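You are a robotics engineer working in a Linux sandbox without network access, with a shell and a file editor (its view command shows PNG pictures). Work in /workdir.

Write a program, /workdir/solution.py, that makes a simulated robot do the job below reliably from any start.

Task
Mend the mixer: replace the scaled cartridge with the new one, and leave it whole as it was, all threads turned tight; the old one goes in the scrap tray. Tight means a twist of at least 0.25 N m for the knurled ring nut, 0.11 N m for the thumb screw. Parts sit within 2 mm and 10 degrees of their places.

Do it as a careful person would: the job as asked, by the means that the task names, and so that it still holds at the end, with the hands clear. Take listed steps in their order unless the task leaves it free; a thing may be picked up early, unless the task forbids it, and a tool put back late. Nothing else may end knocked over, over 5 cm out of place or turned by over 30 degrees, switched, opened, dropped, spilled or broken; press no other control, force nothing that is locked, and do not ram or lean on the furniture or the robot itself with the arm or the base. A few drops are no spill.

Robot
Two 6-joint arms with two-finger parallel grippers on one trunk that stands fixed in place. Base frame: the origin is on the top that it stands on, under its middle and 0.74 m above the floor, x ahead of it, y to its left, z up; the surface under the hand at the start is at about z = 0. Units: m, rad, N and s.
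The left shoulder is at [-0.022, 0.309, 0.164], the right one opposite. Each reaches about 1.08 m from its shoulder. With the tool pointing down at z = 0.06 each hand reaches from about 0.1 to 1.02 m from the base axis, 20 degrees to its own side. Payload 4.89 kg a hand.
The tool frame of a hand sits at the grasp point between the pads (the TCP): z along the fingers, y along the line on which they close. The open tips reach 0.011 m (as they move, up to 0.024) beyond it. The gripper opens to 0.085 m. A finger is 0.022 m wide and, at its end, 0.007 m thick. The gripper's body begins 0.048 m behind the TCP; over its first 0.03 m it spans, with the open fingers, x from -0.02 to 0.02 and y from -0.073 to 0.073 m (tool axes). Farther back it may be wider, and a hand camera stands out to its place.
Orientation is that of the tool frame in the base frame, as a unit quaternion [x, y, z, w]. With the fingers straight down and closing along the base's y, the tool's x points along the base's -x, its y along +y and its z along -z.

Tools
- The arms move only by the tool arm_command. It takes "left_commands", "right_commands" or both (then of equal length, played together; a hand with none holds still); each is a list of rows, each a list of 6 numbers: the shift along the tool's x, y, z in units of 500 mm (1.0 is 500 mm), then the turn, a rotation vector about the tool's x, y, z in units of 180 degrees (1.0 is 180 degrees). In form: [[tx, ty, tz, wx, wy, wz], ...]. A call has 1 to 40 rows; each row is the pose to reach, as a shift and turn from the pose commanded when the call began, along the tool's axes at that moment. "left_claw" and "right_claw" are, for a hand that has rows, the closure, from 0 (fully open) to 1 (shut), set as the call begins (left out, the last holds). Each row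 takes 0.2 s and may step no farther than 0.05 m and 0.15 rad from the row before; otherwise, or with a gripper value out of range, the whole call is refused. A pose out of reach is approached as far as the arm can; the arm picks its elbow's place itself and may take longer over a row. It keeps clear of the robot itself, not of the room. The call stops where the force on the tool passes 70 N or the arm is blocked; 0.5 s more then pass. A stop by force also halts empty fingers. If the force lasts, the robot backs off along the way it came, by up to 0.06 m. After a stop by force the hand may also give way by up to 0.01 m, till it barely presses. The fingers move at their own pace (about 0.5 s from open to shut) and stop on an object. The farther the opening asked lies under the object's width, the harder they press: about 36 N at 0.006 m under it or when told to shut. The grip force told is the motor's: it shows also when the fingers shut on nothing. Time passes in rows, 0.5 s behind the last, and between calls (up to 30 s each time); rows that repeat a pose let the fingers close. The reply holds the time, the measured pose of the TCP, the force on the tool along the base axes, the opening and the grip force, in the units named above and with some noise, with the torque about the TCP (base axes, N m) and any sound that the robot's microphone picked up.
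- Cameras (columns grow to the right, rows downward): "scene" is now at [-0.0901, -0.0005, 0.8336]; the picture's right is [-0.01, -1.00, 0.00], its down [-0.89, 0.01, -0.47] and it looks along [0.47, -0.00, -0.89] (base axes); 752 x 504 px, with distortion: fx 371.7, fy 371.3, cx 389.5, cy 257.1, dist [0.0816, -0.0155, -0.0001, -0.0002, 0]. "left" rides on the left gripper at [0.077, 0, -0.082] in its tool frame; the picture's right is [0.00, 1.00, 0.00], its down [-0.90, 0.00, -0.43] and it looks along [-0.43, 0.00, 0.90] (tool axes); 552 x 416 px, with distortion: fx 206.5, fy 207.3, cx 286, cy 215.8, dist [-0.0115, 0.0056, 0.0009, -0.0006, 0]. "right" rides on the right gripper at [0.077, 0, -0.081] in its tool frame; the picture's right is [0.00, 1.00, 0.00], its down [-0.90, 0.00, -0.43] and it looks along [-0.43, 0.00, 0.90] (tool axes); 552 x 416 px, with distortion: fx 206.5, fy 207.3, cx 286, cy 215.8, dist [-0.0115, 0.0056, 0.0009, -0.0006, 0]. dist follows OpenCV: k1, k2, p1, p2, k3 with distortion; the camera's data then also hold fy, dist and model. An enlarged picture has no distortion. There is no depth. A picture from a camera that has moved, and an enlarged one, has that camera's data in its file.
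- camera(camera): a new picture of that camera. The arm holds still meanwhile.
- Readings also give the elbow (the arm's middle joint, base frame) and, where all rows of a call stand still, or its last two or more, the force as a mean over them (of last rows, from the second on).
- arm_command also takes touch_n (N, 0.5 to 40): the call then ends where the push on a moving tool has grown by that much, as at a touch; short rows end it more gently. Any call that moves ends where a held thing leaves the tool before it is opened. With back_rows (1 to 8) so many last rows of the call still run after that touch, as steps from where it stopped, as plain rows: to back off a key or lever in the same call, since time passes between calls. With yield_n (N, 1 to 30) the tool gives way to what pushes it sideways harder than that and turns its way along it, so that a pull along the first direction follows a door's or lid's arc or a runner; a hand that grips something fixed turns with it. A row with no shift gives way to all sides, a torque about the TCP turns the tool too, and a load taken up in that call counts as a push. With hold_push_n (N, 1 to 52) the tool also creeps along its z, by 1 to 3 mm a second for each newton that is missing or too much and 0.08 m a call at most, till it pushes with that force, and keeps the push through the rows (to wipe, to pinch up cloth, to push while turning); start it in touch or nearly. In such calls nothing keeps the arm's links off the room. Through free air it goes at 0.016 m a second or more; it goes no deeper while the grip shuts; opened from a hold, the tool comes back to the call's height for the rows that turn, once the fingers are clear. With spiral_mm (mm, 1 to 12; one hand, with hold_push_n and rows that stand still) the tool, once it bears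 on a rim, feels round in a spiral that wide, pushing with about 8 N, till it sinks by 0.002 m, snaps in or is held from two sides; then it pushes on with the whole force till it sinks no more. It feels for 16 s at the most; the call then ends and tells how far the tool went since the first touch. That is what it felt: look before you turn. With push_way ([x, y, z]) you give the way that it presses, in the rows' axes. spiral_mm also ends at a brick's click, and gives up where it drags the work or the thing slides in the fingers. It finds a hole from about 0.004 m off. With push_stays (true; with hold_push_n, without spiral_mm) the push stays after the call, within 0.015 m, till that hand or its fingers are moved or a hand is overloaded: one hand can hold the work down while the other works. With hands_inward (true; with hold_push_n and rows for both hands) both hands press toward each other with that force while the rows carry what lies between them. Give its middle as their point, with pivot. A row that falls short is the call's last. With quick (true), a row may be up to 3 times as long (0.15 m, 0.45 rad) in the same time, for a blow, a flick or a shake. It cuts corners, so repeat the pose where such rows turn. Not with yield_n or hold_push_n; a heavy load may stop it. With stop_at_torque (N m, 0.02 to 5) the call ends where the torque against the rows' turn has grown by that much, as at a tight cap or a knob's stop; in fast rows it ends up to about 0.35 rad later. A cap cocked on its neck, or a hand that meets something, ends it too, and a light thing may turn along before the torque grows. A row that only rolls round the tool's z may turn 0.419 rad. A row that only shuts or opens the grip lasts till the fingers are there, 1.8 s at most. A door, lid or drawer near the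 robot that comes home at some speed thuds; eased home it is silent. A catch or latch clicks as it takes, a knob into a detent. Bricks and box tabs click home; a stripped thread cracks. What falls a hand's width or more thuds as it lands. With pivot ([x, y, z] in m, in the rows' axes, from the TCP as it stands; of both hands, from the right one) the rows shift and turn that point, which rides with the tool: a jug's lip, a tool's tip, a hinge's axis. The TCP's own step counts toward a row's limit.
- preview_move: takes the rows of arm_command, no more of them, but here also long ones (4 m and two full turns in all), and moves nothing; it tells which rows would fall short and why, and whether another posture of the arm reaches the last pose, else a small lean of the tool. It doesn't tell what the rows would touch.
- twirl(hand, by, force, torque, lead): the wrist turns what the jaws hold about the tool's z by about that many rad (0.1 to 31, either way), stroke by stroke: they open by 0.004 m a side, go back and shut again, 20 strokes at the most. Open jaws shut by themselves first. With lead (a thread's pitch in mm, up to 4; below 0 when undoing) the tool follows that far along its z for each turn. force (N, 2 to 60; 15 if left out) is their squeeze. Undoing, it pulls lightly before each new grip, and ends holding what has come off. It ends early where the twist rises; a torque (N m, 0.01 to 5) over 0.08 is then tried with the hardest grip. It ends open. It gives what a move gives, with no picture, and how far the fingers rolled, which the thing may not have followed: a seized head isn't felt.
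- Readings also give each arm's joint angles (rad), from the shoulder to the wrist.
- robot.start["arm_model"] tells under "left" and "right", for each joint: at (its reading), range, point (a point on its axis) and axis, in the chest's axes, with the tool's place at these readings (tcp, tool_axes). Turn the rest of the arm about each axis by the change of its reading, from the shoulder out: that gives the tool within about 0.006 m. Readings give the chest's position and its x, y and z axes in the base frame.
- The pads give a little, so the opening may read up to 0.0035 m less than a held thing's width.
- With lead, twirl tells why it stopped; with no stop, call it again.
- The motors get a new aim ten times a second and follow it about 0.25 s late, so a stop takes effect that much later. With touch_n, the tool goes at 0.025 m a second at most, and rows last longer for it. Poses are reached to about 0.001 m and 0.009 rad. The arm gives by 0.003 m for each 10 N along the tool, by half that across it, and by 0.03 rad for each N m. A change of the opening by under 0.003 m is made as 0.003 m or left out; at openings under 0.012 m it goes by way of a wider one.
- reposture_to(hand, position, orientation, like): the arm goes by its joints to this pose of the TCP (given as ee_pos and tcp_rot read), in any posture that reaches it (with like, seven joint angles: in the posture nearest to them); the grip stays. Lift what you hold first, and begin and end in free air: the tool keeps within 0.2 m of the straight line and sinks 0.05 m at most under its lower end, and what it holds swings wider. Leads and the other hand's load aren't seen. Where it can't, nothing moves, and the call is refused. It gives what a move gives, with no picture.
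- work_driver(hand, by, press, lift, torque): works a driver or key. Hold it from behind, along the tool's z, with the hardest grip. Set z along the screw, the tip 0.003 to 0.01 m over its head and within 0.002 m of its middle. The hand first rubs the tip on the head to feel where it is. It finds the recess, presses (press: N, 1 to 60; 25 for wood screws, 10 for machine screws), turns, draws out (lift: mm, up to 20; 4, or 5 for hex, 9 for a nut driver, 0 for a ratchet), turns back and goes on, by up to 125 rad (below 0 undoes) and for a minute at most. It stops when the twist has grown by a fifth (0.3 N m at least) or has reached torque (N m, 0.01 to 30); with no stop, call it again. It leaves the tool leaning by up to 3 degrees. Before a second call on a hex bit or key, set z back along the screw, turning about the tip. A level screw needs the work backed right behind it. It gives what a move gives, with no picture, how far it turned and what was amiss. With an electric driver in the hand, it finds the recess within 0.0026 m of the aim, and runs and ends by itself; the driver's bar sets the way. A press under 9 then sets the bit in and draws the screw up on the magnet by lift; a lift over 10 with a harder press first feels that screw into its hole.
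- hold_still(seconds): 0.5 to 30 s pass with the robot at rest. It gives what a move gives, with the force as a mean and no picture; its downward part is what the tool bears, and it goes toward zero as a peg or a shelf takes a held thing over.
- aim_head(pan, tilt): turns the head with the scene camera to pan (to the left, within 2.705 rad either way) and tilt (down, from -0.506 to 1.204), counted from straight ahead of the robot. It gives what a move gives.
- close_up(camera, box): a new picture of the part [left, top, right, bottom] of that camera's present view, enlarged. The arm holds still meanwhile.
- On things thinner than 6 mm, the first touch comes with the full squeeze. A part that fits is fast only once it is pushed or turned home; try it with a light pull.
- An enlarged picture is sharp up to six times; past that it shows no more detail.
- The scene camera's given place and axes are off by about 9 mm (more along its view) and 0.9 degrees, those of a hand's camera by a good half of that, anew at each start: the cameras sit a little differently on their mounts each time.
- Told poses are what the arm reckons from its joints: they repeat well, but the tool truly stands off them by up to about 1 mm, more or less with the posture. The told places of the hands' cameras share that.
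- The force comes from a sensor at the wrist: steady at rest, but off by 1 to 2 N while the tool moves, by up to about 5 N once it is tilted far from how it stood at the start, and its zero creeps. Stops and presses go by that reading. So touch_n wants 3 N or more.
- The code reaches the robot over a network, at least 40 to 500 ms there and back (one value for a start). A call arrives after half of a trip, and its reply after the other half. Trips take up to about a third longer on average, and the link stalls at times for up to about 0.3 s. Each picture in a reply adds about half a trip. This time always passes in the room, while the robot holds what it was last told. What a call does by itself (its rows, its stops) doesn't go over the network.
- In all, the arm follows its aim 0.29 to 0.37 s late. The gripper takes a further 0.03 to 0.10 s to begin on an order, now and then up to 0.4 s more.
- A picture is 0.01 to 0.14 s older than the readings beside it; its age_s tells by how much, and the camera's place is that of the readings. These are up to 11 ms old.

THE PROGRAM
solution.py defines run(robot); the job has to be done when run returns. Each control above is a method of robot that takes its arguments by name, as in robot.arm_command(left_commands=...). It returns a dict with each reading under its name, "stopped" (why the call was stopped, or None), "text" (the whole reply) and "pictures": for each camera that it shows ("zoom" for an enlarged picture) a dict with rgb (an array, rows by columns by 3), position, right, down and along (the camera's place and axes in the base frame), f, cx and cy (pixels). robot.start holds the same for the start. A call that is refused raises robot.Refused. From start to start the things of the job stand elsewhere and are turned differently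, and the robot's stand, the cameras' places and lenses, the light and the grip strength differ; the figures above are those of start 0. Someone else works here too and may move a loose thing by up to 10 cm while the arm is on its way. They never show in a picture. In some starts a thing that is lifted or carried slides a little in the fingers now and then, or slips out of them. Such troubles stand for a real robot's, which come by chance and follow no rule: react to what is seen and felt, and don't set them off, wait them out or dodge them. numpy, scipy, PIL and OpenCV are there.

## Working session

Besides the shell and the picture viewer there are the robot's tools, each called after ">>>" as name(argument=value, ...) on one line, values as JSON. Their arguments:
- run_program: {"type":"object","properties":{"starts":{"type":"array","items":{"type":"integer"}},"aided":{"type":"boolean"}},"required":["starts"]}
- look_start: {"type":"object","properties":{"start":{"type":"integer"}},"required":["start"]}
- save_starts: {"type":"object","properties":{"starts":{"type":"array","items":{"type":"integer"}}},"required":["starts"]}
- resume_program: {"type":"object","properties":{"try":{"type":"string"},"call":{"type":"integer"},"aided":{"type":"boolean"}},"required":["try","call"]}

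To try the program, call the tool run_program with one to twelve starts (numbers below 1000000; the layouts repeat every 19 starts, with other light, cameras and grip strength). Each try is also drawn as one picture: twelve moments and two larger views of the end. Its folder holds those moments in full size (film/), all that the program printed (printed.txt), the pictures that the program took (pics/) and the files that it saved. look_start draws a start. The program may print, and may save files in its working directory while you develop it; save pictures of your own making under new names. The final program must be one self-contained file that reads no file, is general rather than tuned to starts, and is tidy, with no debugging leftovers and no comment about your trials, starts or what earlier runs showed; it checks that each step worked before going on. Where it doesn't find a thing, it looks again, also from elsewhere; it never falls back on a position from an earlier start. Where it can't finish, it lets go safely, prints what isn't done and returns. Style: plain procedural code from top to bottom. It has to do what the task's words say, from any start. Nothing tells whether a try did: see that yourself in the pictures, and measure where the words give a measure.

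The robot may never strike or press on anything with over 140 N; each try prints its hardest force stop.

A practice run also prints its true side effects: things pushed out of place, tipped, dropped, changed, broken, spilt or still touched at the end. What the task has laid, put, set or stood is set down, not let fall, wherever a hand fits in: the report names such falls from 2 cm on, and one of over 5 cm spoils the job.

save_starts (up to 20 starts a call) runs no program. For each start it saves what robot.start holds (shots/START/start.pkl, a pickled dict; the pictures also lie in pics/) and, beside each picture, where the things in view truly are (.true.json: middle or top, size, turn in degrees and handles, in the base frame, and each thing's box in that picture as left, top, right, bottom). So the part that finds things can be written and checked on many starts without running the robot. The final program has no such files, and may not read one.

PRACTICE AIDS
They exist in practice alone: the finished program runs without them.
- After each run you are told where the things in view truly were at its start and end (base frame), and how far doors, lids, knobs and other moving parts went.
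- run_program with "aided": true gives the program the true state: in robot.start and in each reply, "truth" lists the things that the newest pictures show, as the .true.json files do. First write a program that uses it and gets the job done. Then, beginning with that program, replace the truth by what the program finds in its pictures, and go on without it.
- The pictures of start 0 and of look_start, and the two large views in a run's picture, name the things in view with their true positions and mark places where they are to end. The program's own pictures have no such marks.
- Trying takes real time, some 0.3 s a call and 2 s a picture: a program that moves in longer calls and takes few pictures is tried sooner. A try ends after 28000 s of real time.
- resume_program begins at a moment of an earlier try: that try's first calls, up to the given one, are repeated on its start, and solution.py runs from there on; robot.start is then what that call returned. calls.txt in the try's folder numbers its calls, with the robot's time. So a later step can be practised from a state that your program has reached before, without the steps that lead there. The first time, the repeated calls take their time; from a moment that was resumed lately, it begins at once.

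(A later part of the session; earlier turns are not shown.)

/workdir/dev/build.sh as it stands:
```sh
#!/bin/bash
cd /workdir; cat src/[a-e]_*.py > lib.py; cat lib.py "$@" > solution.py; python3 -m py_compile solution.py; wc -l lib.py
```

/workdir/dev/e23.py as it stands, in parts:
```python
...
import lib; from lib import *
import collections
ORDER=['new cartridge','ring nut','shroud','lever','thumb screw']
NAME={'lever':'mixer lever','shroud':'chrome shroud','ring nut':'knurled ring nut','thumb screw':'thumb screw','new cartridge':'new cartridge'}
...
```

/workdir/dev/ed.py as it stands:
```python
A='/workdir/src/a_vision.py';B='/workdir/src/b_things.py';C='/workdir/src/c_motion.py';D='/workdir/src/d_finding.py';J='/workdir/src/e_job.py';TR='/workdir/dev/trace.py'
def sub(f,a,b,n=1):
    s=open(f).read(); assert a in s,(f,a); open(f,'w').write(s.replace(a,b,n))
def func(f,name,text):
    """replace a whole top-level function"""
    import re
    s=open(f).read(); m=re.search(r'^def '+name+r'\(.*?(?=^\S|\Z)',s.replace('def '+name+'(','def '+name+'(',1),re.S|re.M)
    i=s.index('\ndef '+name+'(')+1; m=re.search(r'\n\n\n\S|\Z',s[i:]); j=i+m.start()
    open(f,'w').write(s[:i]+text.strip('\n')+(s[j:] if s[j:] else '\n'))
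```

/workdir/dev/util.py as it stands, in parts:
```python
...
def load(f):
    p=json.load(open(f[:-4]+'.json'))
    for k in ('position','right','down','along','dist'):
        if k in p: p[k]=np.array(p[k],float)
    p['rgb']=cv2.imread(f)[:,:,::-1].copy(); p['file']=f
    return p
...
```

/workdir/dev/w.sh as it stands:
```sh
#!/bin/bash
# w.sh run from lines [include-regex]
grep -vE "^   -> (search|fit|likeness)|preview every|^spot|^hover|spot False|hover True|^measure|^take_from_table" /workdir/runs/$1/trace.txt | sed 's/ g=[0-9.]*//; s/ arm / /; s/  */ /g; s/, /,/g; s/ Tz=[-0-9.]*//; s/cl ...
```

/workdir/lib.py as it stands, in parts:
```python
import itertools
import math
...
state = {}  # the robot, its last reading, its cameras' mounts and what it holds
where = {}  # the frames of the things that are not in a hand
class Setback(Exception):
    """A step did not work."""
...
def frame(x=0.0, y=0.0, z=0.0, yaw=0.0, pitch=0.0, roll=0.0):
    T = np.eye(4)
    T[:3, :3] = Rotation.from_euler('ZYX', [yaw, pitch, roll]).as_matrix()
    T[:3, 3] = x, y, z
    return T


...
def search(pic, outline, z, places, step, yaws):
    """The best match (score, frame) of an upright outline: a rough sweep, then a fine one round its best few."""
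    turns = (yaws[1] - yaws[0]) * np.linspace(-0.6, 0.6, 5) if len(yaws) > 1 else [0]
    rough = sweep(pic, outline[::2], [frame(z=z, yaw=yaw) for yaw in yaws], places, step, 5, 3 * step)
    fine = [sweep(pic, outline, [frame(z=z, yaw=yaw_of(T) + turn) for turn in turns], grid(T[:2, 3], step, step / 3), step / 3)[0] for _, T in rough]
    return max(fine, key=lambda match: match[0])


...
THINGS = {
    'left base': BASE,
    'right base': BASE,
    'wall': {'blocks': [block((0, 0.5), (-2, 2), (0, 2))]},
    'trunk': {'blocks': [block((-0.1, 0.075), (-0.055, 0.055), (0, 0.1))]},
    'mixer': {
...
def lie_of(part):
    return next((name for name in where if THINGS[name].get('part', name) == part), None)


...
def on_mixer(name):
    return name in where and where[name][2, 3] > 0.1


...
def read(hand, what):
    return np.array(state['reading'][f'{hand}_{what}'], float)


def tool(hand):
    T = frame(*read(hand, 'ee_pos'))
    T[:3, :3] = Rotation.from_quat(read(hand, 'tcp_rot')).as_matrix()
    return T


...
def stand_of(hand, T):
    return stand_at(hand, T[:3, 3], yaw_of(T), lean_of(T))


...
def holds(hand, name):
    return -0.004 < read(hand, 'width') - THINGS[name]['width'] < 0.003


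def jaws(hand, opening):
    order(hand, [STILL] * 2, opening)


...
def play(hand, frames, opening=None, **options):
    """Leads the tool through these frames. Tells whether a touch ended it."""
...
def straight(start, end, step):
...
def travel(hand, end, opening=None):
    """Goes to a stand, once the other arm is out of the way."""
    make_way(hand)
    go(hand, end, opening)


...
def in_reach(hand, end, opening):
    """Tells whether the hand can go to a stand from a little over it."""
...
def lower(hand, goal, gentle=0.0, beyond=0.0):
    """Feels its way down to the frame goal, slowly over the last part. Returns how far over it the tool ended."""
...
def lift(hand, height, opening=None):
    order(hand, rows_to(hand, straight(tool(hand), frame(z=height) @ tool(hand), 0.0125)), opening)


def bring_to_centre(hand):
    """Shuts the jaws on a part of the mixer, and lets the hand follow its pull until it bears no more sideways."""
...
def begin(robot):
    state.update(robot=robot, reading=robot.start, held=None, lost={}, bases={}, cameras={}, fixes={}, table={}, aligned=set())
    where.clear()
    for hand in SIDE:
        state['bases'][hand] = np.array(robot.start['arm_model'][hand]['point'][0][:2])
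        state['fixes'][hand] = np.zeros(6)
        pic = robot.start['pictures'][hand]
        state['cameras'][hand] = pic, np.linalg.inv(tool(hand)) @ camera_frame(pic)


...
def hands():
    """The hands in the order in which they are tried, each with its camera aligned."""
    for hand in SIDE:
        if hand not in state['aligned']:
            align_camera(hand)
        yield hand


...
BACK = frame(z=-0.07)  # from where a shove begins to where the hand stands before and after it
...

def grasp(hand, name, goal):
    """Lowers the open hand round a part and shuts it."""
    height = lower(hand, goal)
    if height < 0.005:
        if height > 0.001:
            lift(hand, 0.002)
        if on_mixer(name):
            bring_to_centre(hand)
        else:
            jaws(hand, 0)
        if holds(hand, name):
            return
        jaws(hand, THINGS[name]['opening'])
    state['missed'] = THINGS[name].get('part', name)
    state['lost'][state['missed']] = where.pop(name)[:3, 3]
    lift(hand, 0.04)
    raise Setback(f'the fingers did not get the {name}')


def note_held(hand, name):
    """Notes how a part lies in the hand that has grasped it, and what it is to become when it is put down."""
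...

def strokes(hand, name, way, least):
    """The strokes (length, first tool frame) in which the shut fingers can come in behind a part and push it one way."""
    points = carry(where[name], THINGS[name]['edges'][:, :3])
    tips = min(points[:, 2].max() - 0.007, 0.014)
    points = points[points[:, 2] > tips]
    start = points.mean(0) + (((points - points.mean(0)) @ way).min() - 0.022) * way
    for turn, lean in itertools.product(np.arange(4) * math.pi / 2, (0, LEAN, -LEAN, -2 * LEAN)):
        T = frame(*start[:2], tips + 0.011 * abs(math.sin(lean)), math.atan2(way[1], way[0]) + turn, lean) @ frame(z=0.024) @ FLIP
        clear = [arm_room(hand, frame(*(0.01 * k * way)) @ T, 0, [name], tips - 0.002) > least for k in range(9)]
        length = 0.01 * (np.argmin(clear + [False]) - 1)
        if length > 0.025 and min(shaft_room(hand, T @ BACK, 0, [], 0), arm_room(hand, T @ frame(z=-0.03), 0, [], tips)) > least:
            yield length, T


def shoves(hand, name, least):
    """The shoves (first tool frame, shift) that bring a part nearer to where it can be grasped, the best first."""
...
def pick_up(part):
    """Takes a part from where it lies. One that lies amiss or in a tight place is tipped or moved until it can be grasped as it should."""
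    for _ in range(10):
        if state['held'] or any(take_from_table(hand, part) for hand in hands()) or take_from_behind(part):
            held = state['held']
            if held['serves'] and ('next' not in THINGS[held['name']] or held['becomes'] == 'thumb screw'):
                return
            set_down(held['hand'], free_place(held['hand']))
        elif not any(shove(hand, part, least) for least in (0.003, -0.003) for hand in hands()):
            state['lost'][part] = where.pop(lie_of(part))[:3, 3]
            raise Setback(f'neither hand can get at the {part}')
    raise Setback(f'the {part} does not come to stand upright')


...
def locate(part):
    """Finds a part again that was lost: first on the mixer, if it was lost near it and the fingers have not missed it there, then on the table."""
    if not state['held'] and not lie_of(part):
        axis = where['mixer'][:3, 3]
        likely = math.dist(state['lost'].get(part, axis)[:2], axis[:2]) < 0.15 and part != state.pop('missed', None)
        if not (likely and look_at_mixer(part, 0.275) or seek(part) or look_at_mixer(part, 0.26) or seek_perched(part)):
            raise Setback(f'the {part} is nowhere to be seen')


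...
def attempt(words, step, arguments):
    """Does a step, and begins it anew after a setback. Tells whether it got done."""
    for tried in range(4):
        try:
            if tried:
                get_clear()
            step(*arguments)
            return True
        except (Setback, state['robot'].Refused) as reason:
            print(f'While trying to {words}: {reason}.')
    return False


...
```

```bash
cd /workdir; diff -rq src dev/src_050; dev/w.sh 050_start147 'STEP fit the lever' 60 | grep -vE "preview"
```

```text
STEP fit the lever
 #273 t=608.9 n=27 c0.247 p=[ 187. -197.1 132. ] y=136.1 l=-29 F=[-1.8,1.9,0.0] w=0.0648 
 #274 t=610.5 n=4 c0.247 p=[ 186.7 -196.8 69.6] y=136.2 l=-30 F=[-1.5,2.3,0.1] w=0.0648 
 #275 close_up left mixer lever:[ 205 -215 13]y135t180
 -> measure True lever upside down <[ 183.6 -193. -0. ] yaw 133.5 tilt 0.0>
 #277 t=615.8 T4 n=12 p=[ 187.6 -197.8 37.2] y=133.2 l=-30 F=[-1.8,1.7,0.1] w=0.0648 row 10: TOUCH 
 #278 t=617.3 n=4 p=[ 188.1 -198.1 77.6] y=133.2 l=-30 F=[-1.5,2.4,-0.4] w=0.0648 
 SETBACK in take_from_table the fingers did not get the lever upside down
 #279 t=618.7 n=2 c0.096 p=[ 188.1 -198.1 77.5] y=133.2 l=-30 F=[-1.6,2.2,-0.3] w=0.0767 
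 #280 t=620.0 n=3 p=[ 187.9 -197.8 107.5] y=133.3 l=-30 F=[-1.8,2.4,-1.1] w=0.0767 
seek lever
 #281 t=628.3 n=37 p=[-72.3 269.2 601.9] y=-89.9 F=[-0.3,0.0,-0.1] w=0.0767 
 #282 t=629.6 n=2 c0.0 p=[-72.3 269.2 601.9] y=-89.9 F=[-0.3,0.3,0.0] w=0.0853 
 #283 camera scene mixer lever:[ 205 -215 13]y135t180
 -> spot True lever upside down <[ 184.1 -193.6 0. ] yaw 134.0 tilt 0.0>
 #285 t=642.1 n=32 c0.0 p=[ 195.2 -208.6 158.4] y=69.8 F=[0.1,0.3,-0.1] w=0.0853 
 #286 t=643.5 n=3 p=[ 198.4 -207.6 159.6] y=69.8 F=[-0.3,0.4,-0.2] w=0.0853 
 #287 close_up left mixer lever:[ 205 -215 13]y135t180
 -> measure True lever upside down <[ 182.2 -192.6 -0. ] yaw 136.2 tilt 0.0>
 -> seek True 
 #289 t=652.3 n=23 c0.247 p=[ 212.8 -221.3 148.7] y=-99.7 F=[-0.9,0.7,0.0] w=0.0645 
 #290 t=657.9 n=24 c0.247 p=[ 186.8 -197.3 69.2] y=136.1 l=-30 F=[-1.9,2.8,0.0] w=0.0645 
 #291 close_up left mixer lever:[ 205 -215 13]y135t180
 -> measure True lever upside down <[ 183.3 -192.8 -0. ] yaw 133.4 tilt 0.0>
 #293 t=664.0 T4 n=12 p=[ 186.9 -197. 38.2] y=133.5 l=-30 F=[-2.1,2.2,-0.9] w=0.0645 row 10: TOUCH 
 #294 t=665.6 n=4 p=[ 187.1 -197.2 78.4] y=133.6 l=-30 F=[-1.7,2.7,-0.6] w=0.0645 
 SETBACK in take_from_table the fingers did not get the lever upside down
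 #295 t=666.9 n=2 c0.1 p=[ 187.1 -197.2 78.5] y=133.6 l=-30 F=[-1.4,2.4,-0.5] w=0.0764 
 #296 t=668.2 n=3 p=[ 187.3 -197.1 107.8] y=133.6 l=-30 F=[-1.9,2.2,0.4] w=0.0764 
seek lever
 #297 t=676.5 n=37 p=[-72.7 268.4 601.7] y=-89.8 F=[0.4,0.3,-0.2] w=0.0764 
 #298 t=677.8 n=2 c0.0 p=[-72.7 268.4 601.7] y=-89.8 F=[0.3,-0.4,0.1] w=0.0853 
 #299 camera scene mixer lever:[ 205 -215 13]y135t180
 -> spot True lever upside down <[ 184.1 -193.6 0. ] yaw 134.0 tilt 0.0>
 #301 t=690.0 n=32 c0.0 p=[ 197.7 -207.9 160.6] y=69.6 F=[0.1,0.2,-0.1] w=0.0853 
 #302 close_up left mixer lever:[ 205 -215 13]y135t180
 -> measure True lever upside down <[ 183.7 -193.7 0. ] yaw 136.4 tilt 0.0>
 -> seek True 
 #304 t=699.7 n=24 c0.247 p=[ 213.7 -223. 141.8] y=-107.0 F=[-1.3,0.9,0.5] w=0.0645 
 #305 t=705.0 n=23 c0.247 p=[ 188.5 -198.7 69.6] y=136.4 l=-30 F=[-2.5,2.1,0.4] w=0.0645 
 #306 close_up left mixer lever:[ 205 -215 13]y135t180
 -> measure True lever upside down <[ 183.4 -192.8 -0. ] yaw 133.3 tilt 0.0>
 #308 t=710.5 T4 n=12 p=[ 187.5 -197.4 37.3] y=133.2 l=-30 F=[-1.6,2.4,-0.1] w=0.0645 row 10: TOUCH 
 #309 t=712.0 n=4 p=[ 187.7 -197.4 77.6] y=133.3 l=-30 F=[-2.2,3.1,-0.2] w=0.0645 
 SETBACK in take_from_table the fingers did not get the lever upside down
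 #310 t=713.4 n=2 c0.1 p=[ 187.7 -196.5 77.6] y=133.3 l=-30 F=[-1.8,2.2,0.1] w=0.0764 
 #311 t=714.7 n=3 p=[ 187.6 -197. 108.1] y=133.3 l=-30 F=[-1.4,1.8,-0.5] w=0.0764 
seek lever
 #312 t=723.0 n=37 p=[-72.4 270.1 600.1] y=-89.8 F=[-1.0,0.4,-0.4] w=0.0764 
 #313 t=724.3 n=2 c0.0 p=[-72.4 270.1 600.1] y=-89.8 F=[-0.9,0.7,-0.4] w=0.0853 
 #314 camera scene mixer lever:[ 205 -215 13]y135t180
 -> spot True lever upside down <[ 184.1 -193.6 0. ] yaw 134.0 tilt 0.0>
 #316 t=735.7 n=32 c0.0 p=[ 196.8 -208.9 160.3] y=69.6 F=[-0.4,0.5,0.3] w=0.0853 
 #317 close_up left mixer lever:[ 205 -215 13]y135t180
 -> measure True lever upside down <[ 184. -193.1 -0. ] yaw 134.5 tilt 0.0>
 -> seek True 
 #319 t=745.3 n=24 c0.247 p=[ 212.6 -223. 141.6] y=-104.1 F=[-0.5,0.5,0.5] w=0.0645 
 #320 t=750.9 n=24 c0.247 p=[ 188.6 -197.5 69.9] y=134.6 l=-30 F=[-1.6,1.9,0.6] w=0.0645 
 #321 close_up left mixer lever:[ 205 -215 13]y135t180
 -> measure True lever upside down <[ 183.5 -192.8 -0. ] yaw 133.4 tilt 0.0>
```

```bash
cd /workdir && cat > /tmp/e.py <<'EOF'
import sys; sys.path.insert(0,'/workdir/dev')
from ed import *
func(J,'grasp','''
def grasp(hand, name, goal):
    """Lowers the open hand round a part and shuts it."""
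    part, height = THINGS[name].get('part', name), lower(hand, goal)
    if height < 0.005:
        if height > 0.001:
            lift(hand, 0.002)
        if on_mixer(name):
            bring_to_centre(hand)
        else:
            jaws(hand, 0)
        if holds(hand, name):
            state['misses'][part] = 0
            return
        jaws(hand, THINGS[name]['opening'])
    state['misses'][part] += 1
    state['lost'][part] = where.pop(name)[:3, 3]
    lift(hand, 0.04)
    raise Setback(f'the fingers did not get the {name}')
''')
func(J,'shove','''
def shove(part):
    """Pushes a part gently out of a tight place. Tells whether there was a way to do so."""
    name = lie_of(part)
    for least in (0.003, -0.003):
        for hand in hands():
            for T, shift in shoves(hand, name, least):
                if in_reach(hand, stand_of(hand, T @ BACK), 0):
                    travel(hand, stand_of(hand, T @ BACK), 0)
                    state['lost'][part] = where.pop(name)[:3, 3] + shift
                    if not play(hand, straight(tool(hand), T, 0.004), touch_n=5):
                        play(hand, straight(T, frame(*shift) @ T, 0.004), touch_n=12)
                    play(hand, straight(tool(hand), T, 0.01) + straight(T, T @ BACK, 0.02))
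                    return True
    return False
''')
sub(J,'''def strokes(hand, name, way, least):
    """The strokes (length, first tool frame) in which the shut fingers can come in behind a part and push it one way."""''','''def strokes(hand, name, way, least):
    """The strokes (length, first tool frame) in which the shut fingers can push a part one way, with at least this gap round the arm."""''')
sub(J,"elif not any(shove(hand, part, least) for least in (0.003, -0.003) for hand in hands()):","elif not shove(part):")
sub(J,'''as it should."""
    for _ in range(10):''','''as it should."""
    if state['misses'][part] > 1:
        shove(part)
    for _ in range(10):''')
sub(J,"and part != state.pop('missed', None)","and not state['misses'][part]")
sub(J,"for tried in range(4):","for tried in range(6):")
sub(D,"held=None, lost={}, ","held=None, lost={}, misses=collections.Counter(), ")
sub(A,"import itertools","import collections\nimport itertools")
EOF
python3 /tmp/e.py; dev/build.sh dev/trace.py; cat > dev/e43.py <<'EOF'
import glob,re,collections,numpy as np
S=collections.defaultdict(list)
for d in sorted(glob.glob('/workdir/runs/036_*')+glob.glob('/workdir/runs/049_*')+glob.glob('/workdir/runs/05*')):
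    try: L=open(d+'/trace.txt').read().split('\n')
    except Exception: continue
    run=d.split('/')[-1]; s=[l for l in L if '-> search' in l][:3]
    for k,l in zip(('mixer afar','leaflet afar'),s): S[k].append((float(re.search(r'\(([-\d.]+)',l).group(1)),run))
    like=[];fits=[];srch=[]
    for l in L:
        if l.startswith(('measure ','align_camera','measure_in_hand','spot')): like=[];fits=[];srch=[]
        if '-> likeness' in l: like.append(float(l.split()[-1]))
        if '-> fit' in l: fits.append(float(l.rstrip(' )').split()[-1]))
        if '-> search' in l: srch.append(float(re.search(r'\(([-\d.]+)',l).group(1)))
        m=re.search(r'-> measure True ([a-z ]+) <',l)
        if m and m.group(1) in('lever','shroud','ring nut','new cartridge','old cartridge'): S['measure '+m.group(1)].append((like[0],run))
        if '-> align_camera' in l: S['align share'].append((max(fits),run)); S['align first'].append((srch[0],run))
        if '-> measure_in_hand' in l: S['in hand'].append((max(fits),run))
        if '-> spot True scrap' in l: S['tray'].append((max(srch),run))
        if '-> spot True new cartridge <' in l: S['new afar'].append((max(srch),run))
    last=None
    for l in L:
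        if l.startswith('check_seated'): last=l[13:]
        if '-> measure_on_mixer' in l and last: S['seated '+last].append((float(l.rstrip(' )').split()[-1]),run)); last=None
for k,v in S.items():
    v.sort(); print(f'{k:24} n={len(v):3} median {v[len(v)//2][0]:.2f} lowest',[(round(a,2),b[1:3]+':'+b[9:]) for a,b in v[:4]])
EOF
python3 dev/e43.py
```

```text
1575 lib.py
mixer afar               n= 36 median 0.44 lowest [(0.35, '50:159'), (0.37, '36:142'), (0.38, '49:157'), (0.39, '50:157')]
leaflet afar             n= 36 median 0.73 lowest [(0.55, '50:163'), (0.57, '50:159'), (0.59, '49:150'), (0.63, '49:147')]
tray                     n=224 median 0.88 lowest [(0.62, '49:154'), (0.64, '49:148'), (0.65, '50:157'), (0.67, '50:163')]
new afar                 n=174 median 0.39 lowest [(0.2, '50:161'), (0.26, '49:147'), (0.26, '50:161'), (0.26, '49:158')]
align share              n= 43 median 0.69 lowest [(0.54, '49:148'), (0.59, '50:161'), (0.62, '36:140'), (0.62, '49:147')]
align first              n= 43 median 0.56 lowest [(0.34, '50:159'), (0.35, '50:151'), (0.37, '49:148'), (0.38, '36:140')]
in hand                  n=285 median 0.82 lowest [(0.44, '36:136'), (0.56, '50:163'), (0.59, '50:163'), (0.61, '36:139')]
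measure old cartridge    n= 40 median 0.77 lowest [(0.64, '50:163'), (0.66, '49:154'), (0.67, '50:151'), (0.68, '50:151')]
measure new cartridge    n= 88 median 0.71 lowest [(0.48, '36:143'), (0.58, '36:141'), (0.59, '49:150'), (0.6, '49:150')]
measure ring nut         n= 52 median 0.84 lowest [(0.77, '50:158'), (0.78, '49:147'), (0.78, '49:148'), (0.79, '50:162')]
measure shroud           n= 48 median 0.73 lowest [(0.58, '49:155'), (0.63, '49:158'), (0.64, '50:165'), (0.65, '50:157')]
measure lever            n= 73 median 0.67 lowest [(0.53, '50:159'), (0.56, '36:144'), (0.59, '49:147'), (0.59, '49:147')]
seated new cartridge     n= 33 median 0.60 lowest [(0.54, '36:144'), (0.54, '50:164'), (0.55, '50:165'), (0.56, '36:146')]
seated ring nut          n= 33 median 0.60 lowest [(0.48, '50:160'), (0.52, '50:166'), (0.53, '36:135'), (0.53, '36:138')]
seated shroud            n= 32 median 0.65 lowest [(0.6, '49:155'), (0.61, '36:135'), (0.62, '36:141'), (0.62, '49:154')]
seated lever             n= 29 median 0.68 lowest [(0.54, '50:160'), (0.55, '49:150'), (0.59, '49:152'), (0.6, '50:157')]
seated thumb screw       n= 28 median 0.62 lowest [(0.56, '50:162'), (0.56, '50:159'), (0.56, '36:137'), (0.57, '36:143')]
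```

```bash
cd /workdir && cat > dev/e44.py <<'EOF'
import glob,pickle,numpy as np
for d in sorted(glob.glob('/workdir/runs/03[0-5]_*')+glob.glob('/workdir/runs/049_*')+glob.glob('/workdir/runs/050_*')):
    try: D=pickle.load(open(d+'/data.pkl','rb'))
    except Exception: continue
    last={}; touched=set()
    for r in D:
        for t in r.get('truth') or []:
            c=np.array(t.get('centre') or t.get('top'))
            if t['name'] in last:
                c0,n0=last[t['name']]
                if 0.008<np.linalg.norm((c-c0)[:2])<0.13 and abs(c[2]-c0[2])<0.002 and c[2]<0.14 and t.get('tilt',0)<5: print(d[-12:],t['name'],n0,r['n'],c0.round(3),c.round(3),r['caller'])
            last[t['name']]=(c,r['n'])
EOF
python3 dev/e44.py | cut -c1-170 | head -30
```

```text
030_start105 chrome shroud 293 296 [0.37  0.095 0.011] [0.44  0.114 0.011] ('measure', 'left', 'shroud')
034_start115 knurled ring nut 138 141 [0.482 0.119 0.007] [0.565 0.064 0.006] ('measure', 'left', 'ring nut')
035_start123 chrome shroud 242 253 [0.16  0.1   0.011] [0.177 0.125 0.011] ('seek', 'shroud')
035_start133 knurled ring nut 172 184 [0.421 0.139 0.007] [0.403 0.038 0.007] ('seek', 'ring nut')
035_start134 chrome shroud 254 265 [0.16  0.099 0.011] [0.202 0.042 0.011] ('seek', 'shroud')
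049_start147 knurled ring nut 220 223 [0.421 0.259 0.007] [0.421 0.315 0.007] ('measure', 'left', 'ring nut')
049_start149 new cartridge 155 165 [ 0.285 -0.379  0.042] [ 0.276 -0.273  0.042] ('seek', 'new cartridge')
049_start152 new cartridge 139 148 [ 0.233 -0.302  0.042] [ 0.243 -0.239  0.042] ('seek', 'new cartridge')
050_start151 mixer lever 296 306 [ 0.395 -0.072  0.013] [ 0.336 -0.063  0.013] ('measure_on_mixer', 'left', 'lever')
050_start162 new cartridge 124 134 [ 0.213 -0.364  0.042] [ 0.212 -0.292  0.042] ('measure_on_mixer', 'left', 'new cartridge')
```

```bash
cd /workdir; wc -l src/*.py; cat dev/build.sh; cat dev/ed.py; cat src/a_vision.py
```

```text
  272 src/a_vision.py
  200 src/b_things.py
  255 src/c_motion.py
  313 src/d_finding.py
  535 src/e_job.py
 1575 total
#!/bin/bash
cd /workdir; cat src/[a-e]_*.py > lib.py; cat lib.py "$@" > solution.py; python3 -m py_compile solution.py; wc -l lib.py
A='/workdir/src/a_vision.py';B='/workdir/src/b_things.py';C='/workdir/src/c_motion.py';D='/workdir/src/d_finding.py';J='/workdir/src/e_job.py';TR='/workdir/dev/trace.py'
def sub(f,a,b,n=1):
    s=open(f).read(); assert a in s,(f,a); open(f,'w').write(s.replace(a,b,n))
def func(f,name,text):
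    """replace a whole top-level function"""
    import re
    s=open(f).read(); m=re.search(r'^def '+name+r'\(.*?(?=^\S|\Z)',s.replace('def '+name+'(','def '+name+'(',1),re.S|re.M)
    i=s.index('\ndef '+name+'(')+1; m=re.search(r'\n\n\n\S|\Z',s[i:]); j=i+m.start()
    open(f,'w').write(s[:i]+text.strip('\n')+(s[j:] if s[j:] else '\n'))
import collections
import itertools
import math

import cv2
import numpy as np
from scipy.ndimage import map_coordinates
from scipy.spatial.distance import cdist
from scipy.spatial.transform import Rotation

UP = np.array([0.0, 0.0, 1.0])
FLIP = np.diag([-1.0, 1.0, -1.0, 1.0])

state = {}  # the robot, its last reading, its cameras' mounts and what it holds
where = {}  # the frames of the things that are not in a hand


class Setback(Exception):
    """A step did not work."""


# ---------------------------------------------------------------- frames

def frame(x=0.0, y=0.0, z=0.0, yaw=0.0, pitch=0.0, roll=0.0):
    T = np.eye(4)
    T[:3, :3] = Rotation.from_euler('ZYX', [yaw, pitch, roll]).as_matrix()
    T[:3, 3] = x, y, z
    return T


def carry(T, points):
    return np.asarray(points, float) @ T[:3, :3].T + T[:3, 3]


def yaw_of(T):
    return math.atan2(-T[0, 1], T[1, 1])


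def lean_of(T):
    """How far a tool leans from straight down, counted with its camera's side going up."""
    return math.atan2(T[2, 0], -T[2, 2])


def near(angle, to, period=2 * math.pi):
    """The equivalent of an angle that lies nearest to another."""
    return angle + period * round((to - angle) / period)


# ---------------------------------------------------------------- outlines
# An outline has one row for each edge point: place, tangent, and the normals of the two faces that meet there.

def circle(radius, z, face=1.0, count=48, side=1.0):
    a = (np.arange(count) + 0.5) * 2 * math.pi / count
    out = np.c_[np.cos(a), np.sin(a), 0 * a]
    return np.c_[radius * out + z * UP, np.cross(UP, out), side * out, np.tile(face * UP, (count, 1))]


def barrel(radius, low, high, count):
    """The lines along a cylinder's side, of which only those at its silhouette show."""
    turns, half = np.arange(20) * math.pi / 10, math.pi / 20
    return np.array([(radius * math.cos(a), radius * math.sin(a), z, 0, 0, 1, math.cos(a - half), math.sin(a - half), 0, math.cos(a + half), math.sin(a + half), 0)
                     for a in turns for z in low + (np.arange(count) + 0.5) / count * (high - low)])


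def lines(points, z, gap, face=1.0, closed=True, trim=0.0):
    points = np.c_[points, np.full(len(points), z)]
    rows = []
    for a, b in list(zip(points, np.roll(points, -1, 0)))[:len(points) - (not closed)]:
        length = np.linalg.norm(b - a)
        along = (b - a) / length
        count = max(2, int((length - 2 * trim) / gap + 0.37))
        for s in trim + (np.arange(count) + 0.5) / count * (length - 2 * trim):
            rows.append(np.r_[a + s * along, along, np.cross(along, UP), face * UP])
    return np.array(rows)


def oblong(half_x, half_y, z, gap, face=1.0, trim=0.0):
    return lines([(half_x, -half_y), (half_x, half_y), (-half_x, half_y), (-half_x, -half_y)], z, gap, face, trim=trim)


def moved(T, outline):
    out = (outline.reshape(-1, 4, 3) @ T[:3, :3].T).reshape(-1, 12)
    out[:, :3] += T[:3, 3]
    return out


def facing(pic, outline):
    """Which edge points show: those that border a face turned to the camera, and on a smooth side those where it turns away."""
    view, one, other = pic['position'] - outline[..., :3], outline[..., 6:9], outline[..., 9:12]
    first, second = (view * one).sum(-1) > 0, (view * other).sum(-1) > 0
    return np.where((one * other).sum(-1) > 0.5, first != second, first | second)


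# ---------------------------------------------------------------- pictures

def camera_frame(pic):
    T = np.eye(4)
    T[:3] = np.c_[pic['right'], pic['down'], pic['along'], pic['position']]
    return T


def corrected(pic, fix):
    """The picture with its camera shifted and turned by fix, given along the camera's own axes."""
    T = camera_frame(pic)
    axes = T[:3, :3] @ Rotation.from_rotvec(fix[3:]).as_matrix()
    return dict(pic, position=T[:3, 3] + T[:3, :3] @ fix[:3], right=axes[:, 0], down=axes[:, 1], along=axes[:, 2])


def project(pic, points):
    d = np.asarray(points, float) - pic['position']
    depth = np.maximum(d @ pic['along'], 1e-3)
    x, y = d @ pic['right'] / depth, d @ pic['down'] / depth
    if 'dist' in pic:
        k1, k2, p1, p2, k3 = pic['dist']
        r2 = np.minimum(x * x + y * y, 4.0)
        gain = 1 + r2 * (k1 + r2 * (k2 + r2 * k3))
        x, y = x * gain + 2 * p1 * x * y + p2 * (r2 + 2 * x * x), y * gain + p1 * (r2 + 2 * y * y) + 2 * p2 * x * y
    return np.stack([pic['cx'] + pic['f'] * x, pic['cy'] + pic.get('fy', pic['f']) * y], -1)


def pixel_size(pic, points):
    return np.maximum((np.asarray(points) - pic['position']) @ pic['along'], 1e-3) / pic['f']


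def tones(pic, blur):
    """The picture's logarithm, so that edges count alike in light and in shade."""
    return cv2.GaussianBlur(np.log(pic['rgb'].astype(np.float32) + 25), (0, 0), blur)


def normals(pic, outline):
    pixels = project(pic, outline[..., :3])
    along = project(pic, outline[..., :3] + 1e-4 * outline[..., 3:6]) - pixels
    along /= np.linalg.norm(along, axis=-1, keepdims=True) + 1e-12
    return pixels, np.stack([along[..., 1], -along[..., 0]], -1)


def inside(pic, pixels, margin=2):
    rows, columns = pic['rgb'].shape[:2]
    return (pixels[..., 0] > margin) & (pixels[..., 0] < columns - 1 - margin) & (pixels[..., 1] > margin) & (pixels[..., 1] < rows - 1 - margin)


def pick_pixels(image, pixels):
    u = np.clip(np.rint(pixels[..., 0]), 0, image.shape[1] - 1).astype(int)
    v = np.clip(np.rint(pixels[..., 1]), 0, image.shape[0] - 1).astype(int)
    return image[v, u]


def edge_field(pic, spread):
    """Edge directions as doubled angles, of length near 1 on a clear edge, spread over so many pixels."""
    image = tones(pic, max(0.7, 0.3 * spread))
    slope = cv2.Sobel(image, cv2.CV_32F, 1, 0) / 8 + 1j * cv2.Sobel(image, cv2.CV_32F, 0, 1) / 8
    power, doubled = (abs(slope) ** 2).sum(2), (slope ** 2).sum(2)
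    doubled *= pic.get('marked', True) / (power + (0.045 / max(1.0, 0.4 * spread)) ** 2)
    return cv2.GaussianBlur(doubled.real, (0, 0), 0.5 * spread) + 1j * cv2.GaussianBlur(doubled.imag, (0, 0), 0.5 * spread)


def weights(pic, outline):
    """How much each edge point counts: less where the view crowds it together with others."""
    points, shown = outline[:, :3], facing(pic, outline)
    seen = project(pic, points) * pixel_size(pic, points.mean(0))
    in_space, in_view = (1 + np.exp(-cdist(at, at[shown], 'sqeuclidean') / 0.004 ** 2).sum(1) - shown for at in (points, seen))
    return np.minimum(in_space / in_view, 1)


def agreement(pic, field, outline):
    """How well each edge point agrees with the edge directions of a picture, and the way across it."""
    pixels, across = normals(pic, outline)
    return (pick_pixels(field, pixels) * (across[..., 0] - 1j * across[..., 1]) ** 2).real * inside(pic, pixels), across


def sweep(pic, outline, poses, places, step, count=1, apart=0.02):
    """The best matches (score, frame) of an outline in any of these poses, shifted to any of these places."""
    places = np.c_[places, np.zeros(len(places))]
    field = edge_field(pic, max(1.0, step / np.median(pixel_size(pic, places + poses[0][:3, 3]))))
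    scores = np.zeros((len(poses), len(places)))
    for i, T in enumerate(poses):
        edges = moved(T, outline)
        for first in range(0, len(places), 500):
            rows = np.repeat(edges[None], len(places[first:first + 500]), 0)
            rows[..., :3] += places[first:first + 500, None]
            counts = facing(pic, rows) * weights(pic, rows.mean(0))
            scores[i, first:first + 500] = (agreement(pic, field, rows)[0] * counts).sum(1) / np.maximum(counts.sum(1), 1)
    best = []
    for _ in range(count):
        i, j = np.unravel_index(np.argmax(scores), scores.shape)
        best.append((scores[i, j], frame(*places[j]) @ poses[i]))
        scores[:, np.linalg.norm(places - places[j], axis=1) < apart] = -1
    return best


def likeness(pic, outline, T):
    """How well the picture's edges follow an outline in the frame T. Edges that all run one way count for little."""
    edges = moved(T, outline)
    agrees, across = agreement(pic, edge_field(pic, max(1.0, 0.0005 / pixel_size(pic, T[:3, 3]))), edges)
    counts = facing(pic, edges) * weights(pic, edges) + 1e-6
    if 'marked' in pic:
        counts *= 0.4 + 0.6 * pick_pixels(pic['marked'], project(pic, edges[:, :3]))
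    ways = counts * (circle(1, 0, count=15)[:, :2] @ across.T) ** 2
    return min(counts @ agrees / counts.sum(), 1.6 * (ways @ agrees / ways.sum(1)).min())


def grid(middle, half, step):
    side = np.arange(-round(half / step), round(half / step) + 1) * step
    return np.stack(np.meshgrid(side, side), -1).reshape(-1, 2) + np.asarray(middle)[:2]


def search(pic, outline, z, places, step, yaws):
    """The best match (score, frame) of an upright outline: a rough sweep, then a fine one round its best few."""
    turns = (yaws[1] - yaws[0]) * np.linspace(-0.6, 0.6, 5) if len(yaws) > 1 else [0]
    rough = sweep(pic, outline[::2], [frame(z=z, yaw=yaw) for yaw in yaws], places, step, 5, 3 * step)
    fine = [sweep(pic, outline, [frame(z=z, yaw=yaw_of(T) + turn) for turn in turns], grid(T[:2, 3], step, step / 3), step / 3)[0] for _, T in rough]
    return max(fine, key=lambda match: match[0])


def coloured(pic, colour):
    """Which pixels have a colour, told by comparing them with the table as that camera shows it."""
    r, g, b = ((cv2.GaussianBlur(pic['rgb'].astype(np.float32), (0, 0), 0.8) + 4) / pic['table']).transpose(2, 0, 1)
    return {'red': (r > 2 * g) & (r > 2 * b), 'reddish': r > 1.3 * g, 'blue': (b > 1.5 * r) & (b > 1.18 * g) & (b > 0.25),
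            'brass': (r > 2.9 * b) & (g > 1.8 * b) & (r > 1.2 * g), 'table': (abs(b / r - 1) < 0.17) & (abs(g / r - 1) < 0.12) & (g > 0.55)}[colour]


def edges_near(pic, image, outline, reach):
    """For each edge point, the likeliest edge within reach across it: its pixel, the way across and its clearness."""
    pixels, across = normals(pic, outline)
    span = np.maximum(reach / pixel_size(pic, outline[:, :3]), 1.5)
    steps = np.linspace(-1.25, 1.25, 41)
    along = np.c_[-across[:, 1], across[:, 0]] * np.clip(0.0005 / pixel_size(pic, outline[:, :3]), 0.7, 3)[:, None]
    probes = pixels[:, None] + steps[None, :, None] * span[:, None, None] * across[:, None]
    profile = sum(np.stack([map_coordinates(image[..., c], (probes + k * along[:, None])[..., ::-1].transpose(2, 0, 1), order=1, mode='nearest')
                            for c in range(3)], -1) for k in (-1, 0, 1)) / 3
    slope = np.linalg.norm(np.gradient(profile, axis=1), axis=-1) / (span[:, None] * (steps[1] - steps[0]))
    peak = (slope[:, 1:-1] >= slope[:, :-2]) & (slope[:, 1:-1] > slope[:, 2:])
    clear = slope ** 2 / (slope ** 2 + 0.04 ** 2)
    at = np.argmax(peak * (np.sqrt(slope) * clear * np.exp(-0.5 * (steps / 0.7) ** 2))[:, 1:-1], 1) + 1
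    k = np.arange(len(at))
    a, b, c = slope[k, at - 1], slope[k, at], slope[k, at + 1]
    offset = (steps[at] + (steps[1] - steps[0]) * np.clip(0.5 * (a - c) / np.minimum(a - 2 * b + c, -1e-9), -0.5, 0.5)) * span
    return pixels + offset[:, None] * across, across, clear[k, at] * peak[k, at - 1] * inside(pic, pixels)


def fit(views, guess, leeway, reaches=(0.003, 0.002, 0.001, 0.0007)):
    """Fits the numbers q so that the outlines of views(q), a list of (picture, outline), lie on edges.

    Returns q and the share of the outlines that was found.
    """
    guess, leeway = np.asarray(guess, float), np.asarray(leeway, float)
    images = [tones(pic, 1.0) for pic, _ in views(guess)]
    free, unit = np.zeros(len(guess)), np.eye(len(guess))

    def gaps(free):
        return np.concatenate([((project(pic, edges[shown, :3]) - pixels) * across).sum(1) * pixel_size(pic, edges[shown, :3])
                               for (pic, edges), (shown, pixels, across, _) in zip(views(guess + free * leeway), found)])

    for reach in reaches:
        found = []
        for (pic, edges), image in zip(views(guess + free * leeway), images):
            shown = facing(pic, edges) & inside(pic, project(pic, edges[:, :3]))
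            found.append((shown, *edges_near(pic, image, edges[shown], reach)))
        clear, gap, step = np.concatenate([entry[3] for entry in found]), gaps(free), 0 * free
        slopes = np.stack([(gaps(free + 0.01 * way) - gap) / 0.01 for way in unit], 1)
        for _ in range(8):
            weighted = slopes.T * clear / (1 + ((gap + slopes @ step) / (0.4 * reach)) ** 2) / 0.0008 ** 2
            step = np.linalg.solve(weighted @ slopes + unit, -weighted @ gap - free)
        free = free + step
    last = views(guess + free * leeway)
    tolerance = max(0.0005, 0.7 * np.median(pixel_size(last[0][0], last[0][1][:, :3])))
    return guess + free * leeway, (clear * (abs(gaps(free)) < tolerance)).sum() / sum(facing(*view).sum() for view in last)


def settled(pic, outline, T, leeway, reach):
    """The frame near T in which an outline lies best on the picture's edges."""
    return T @ frame(*fit(lambda q: [(pic, moved(T @ frame(*q), outline))], [0] * 6, leeway, (reach, 0.0015, 0.001, 0.0007, 0.0005))[0])
```

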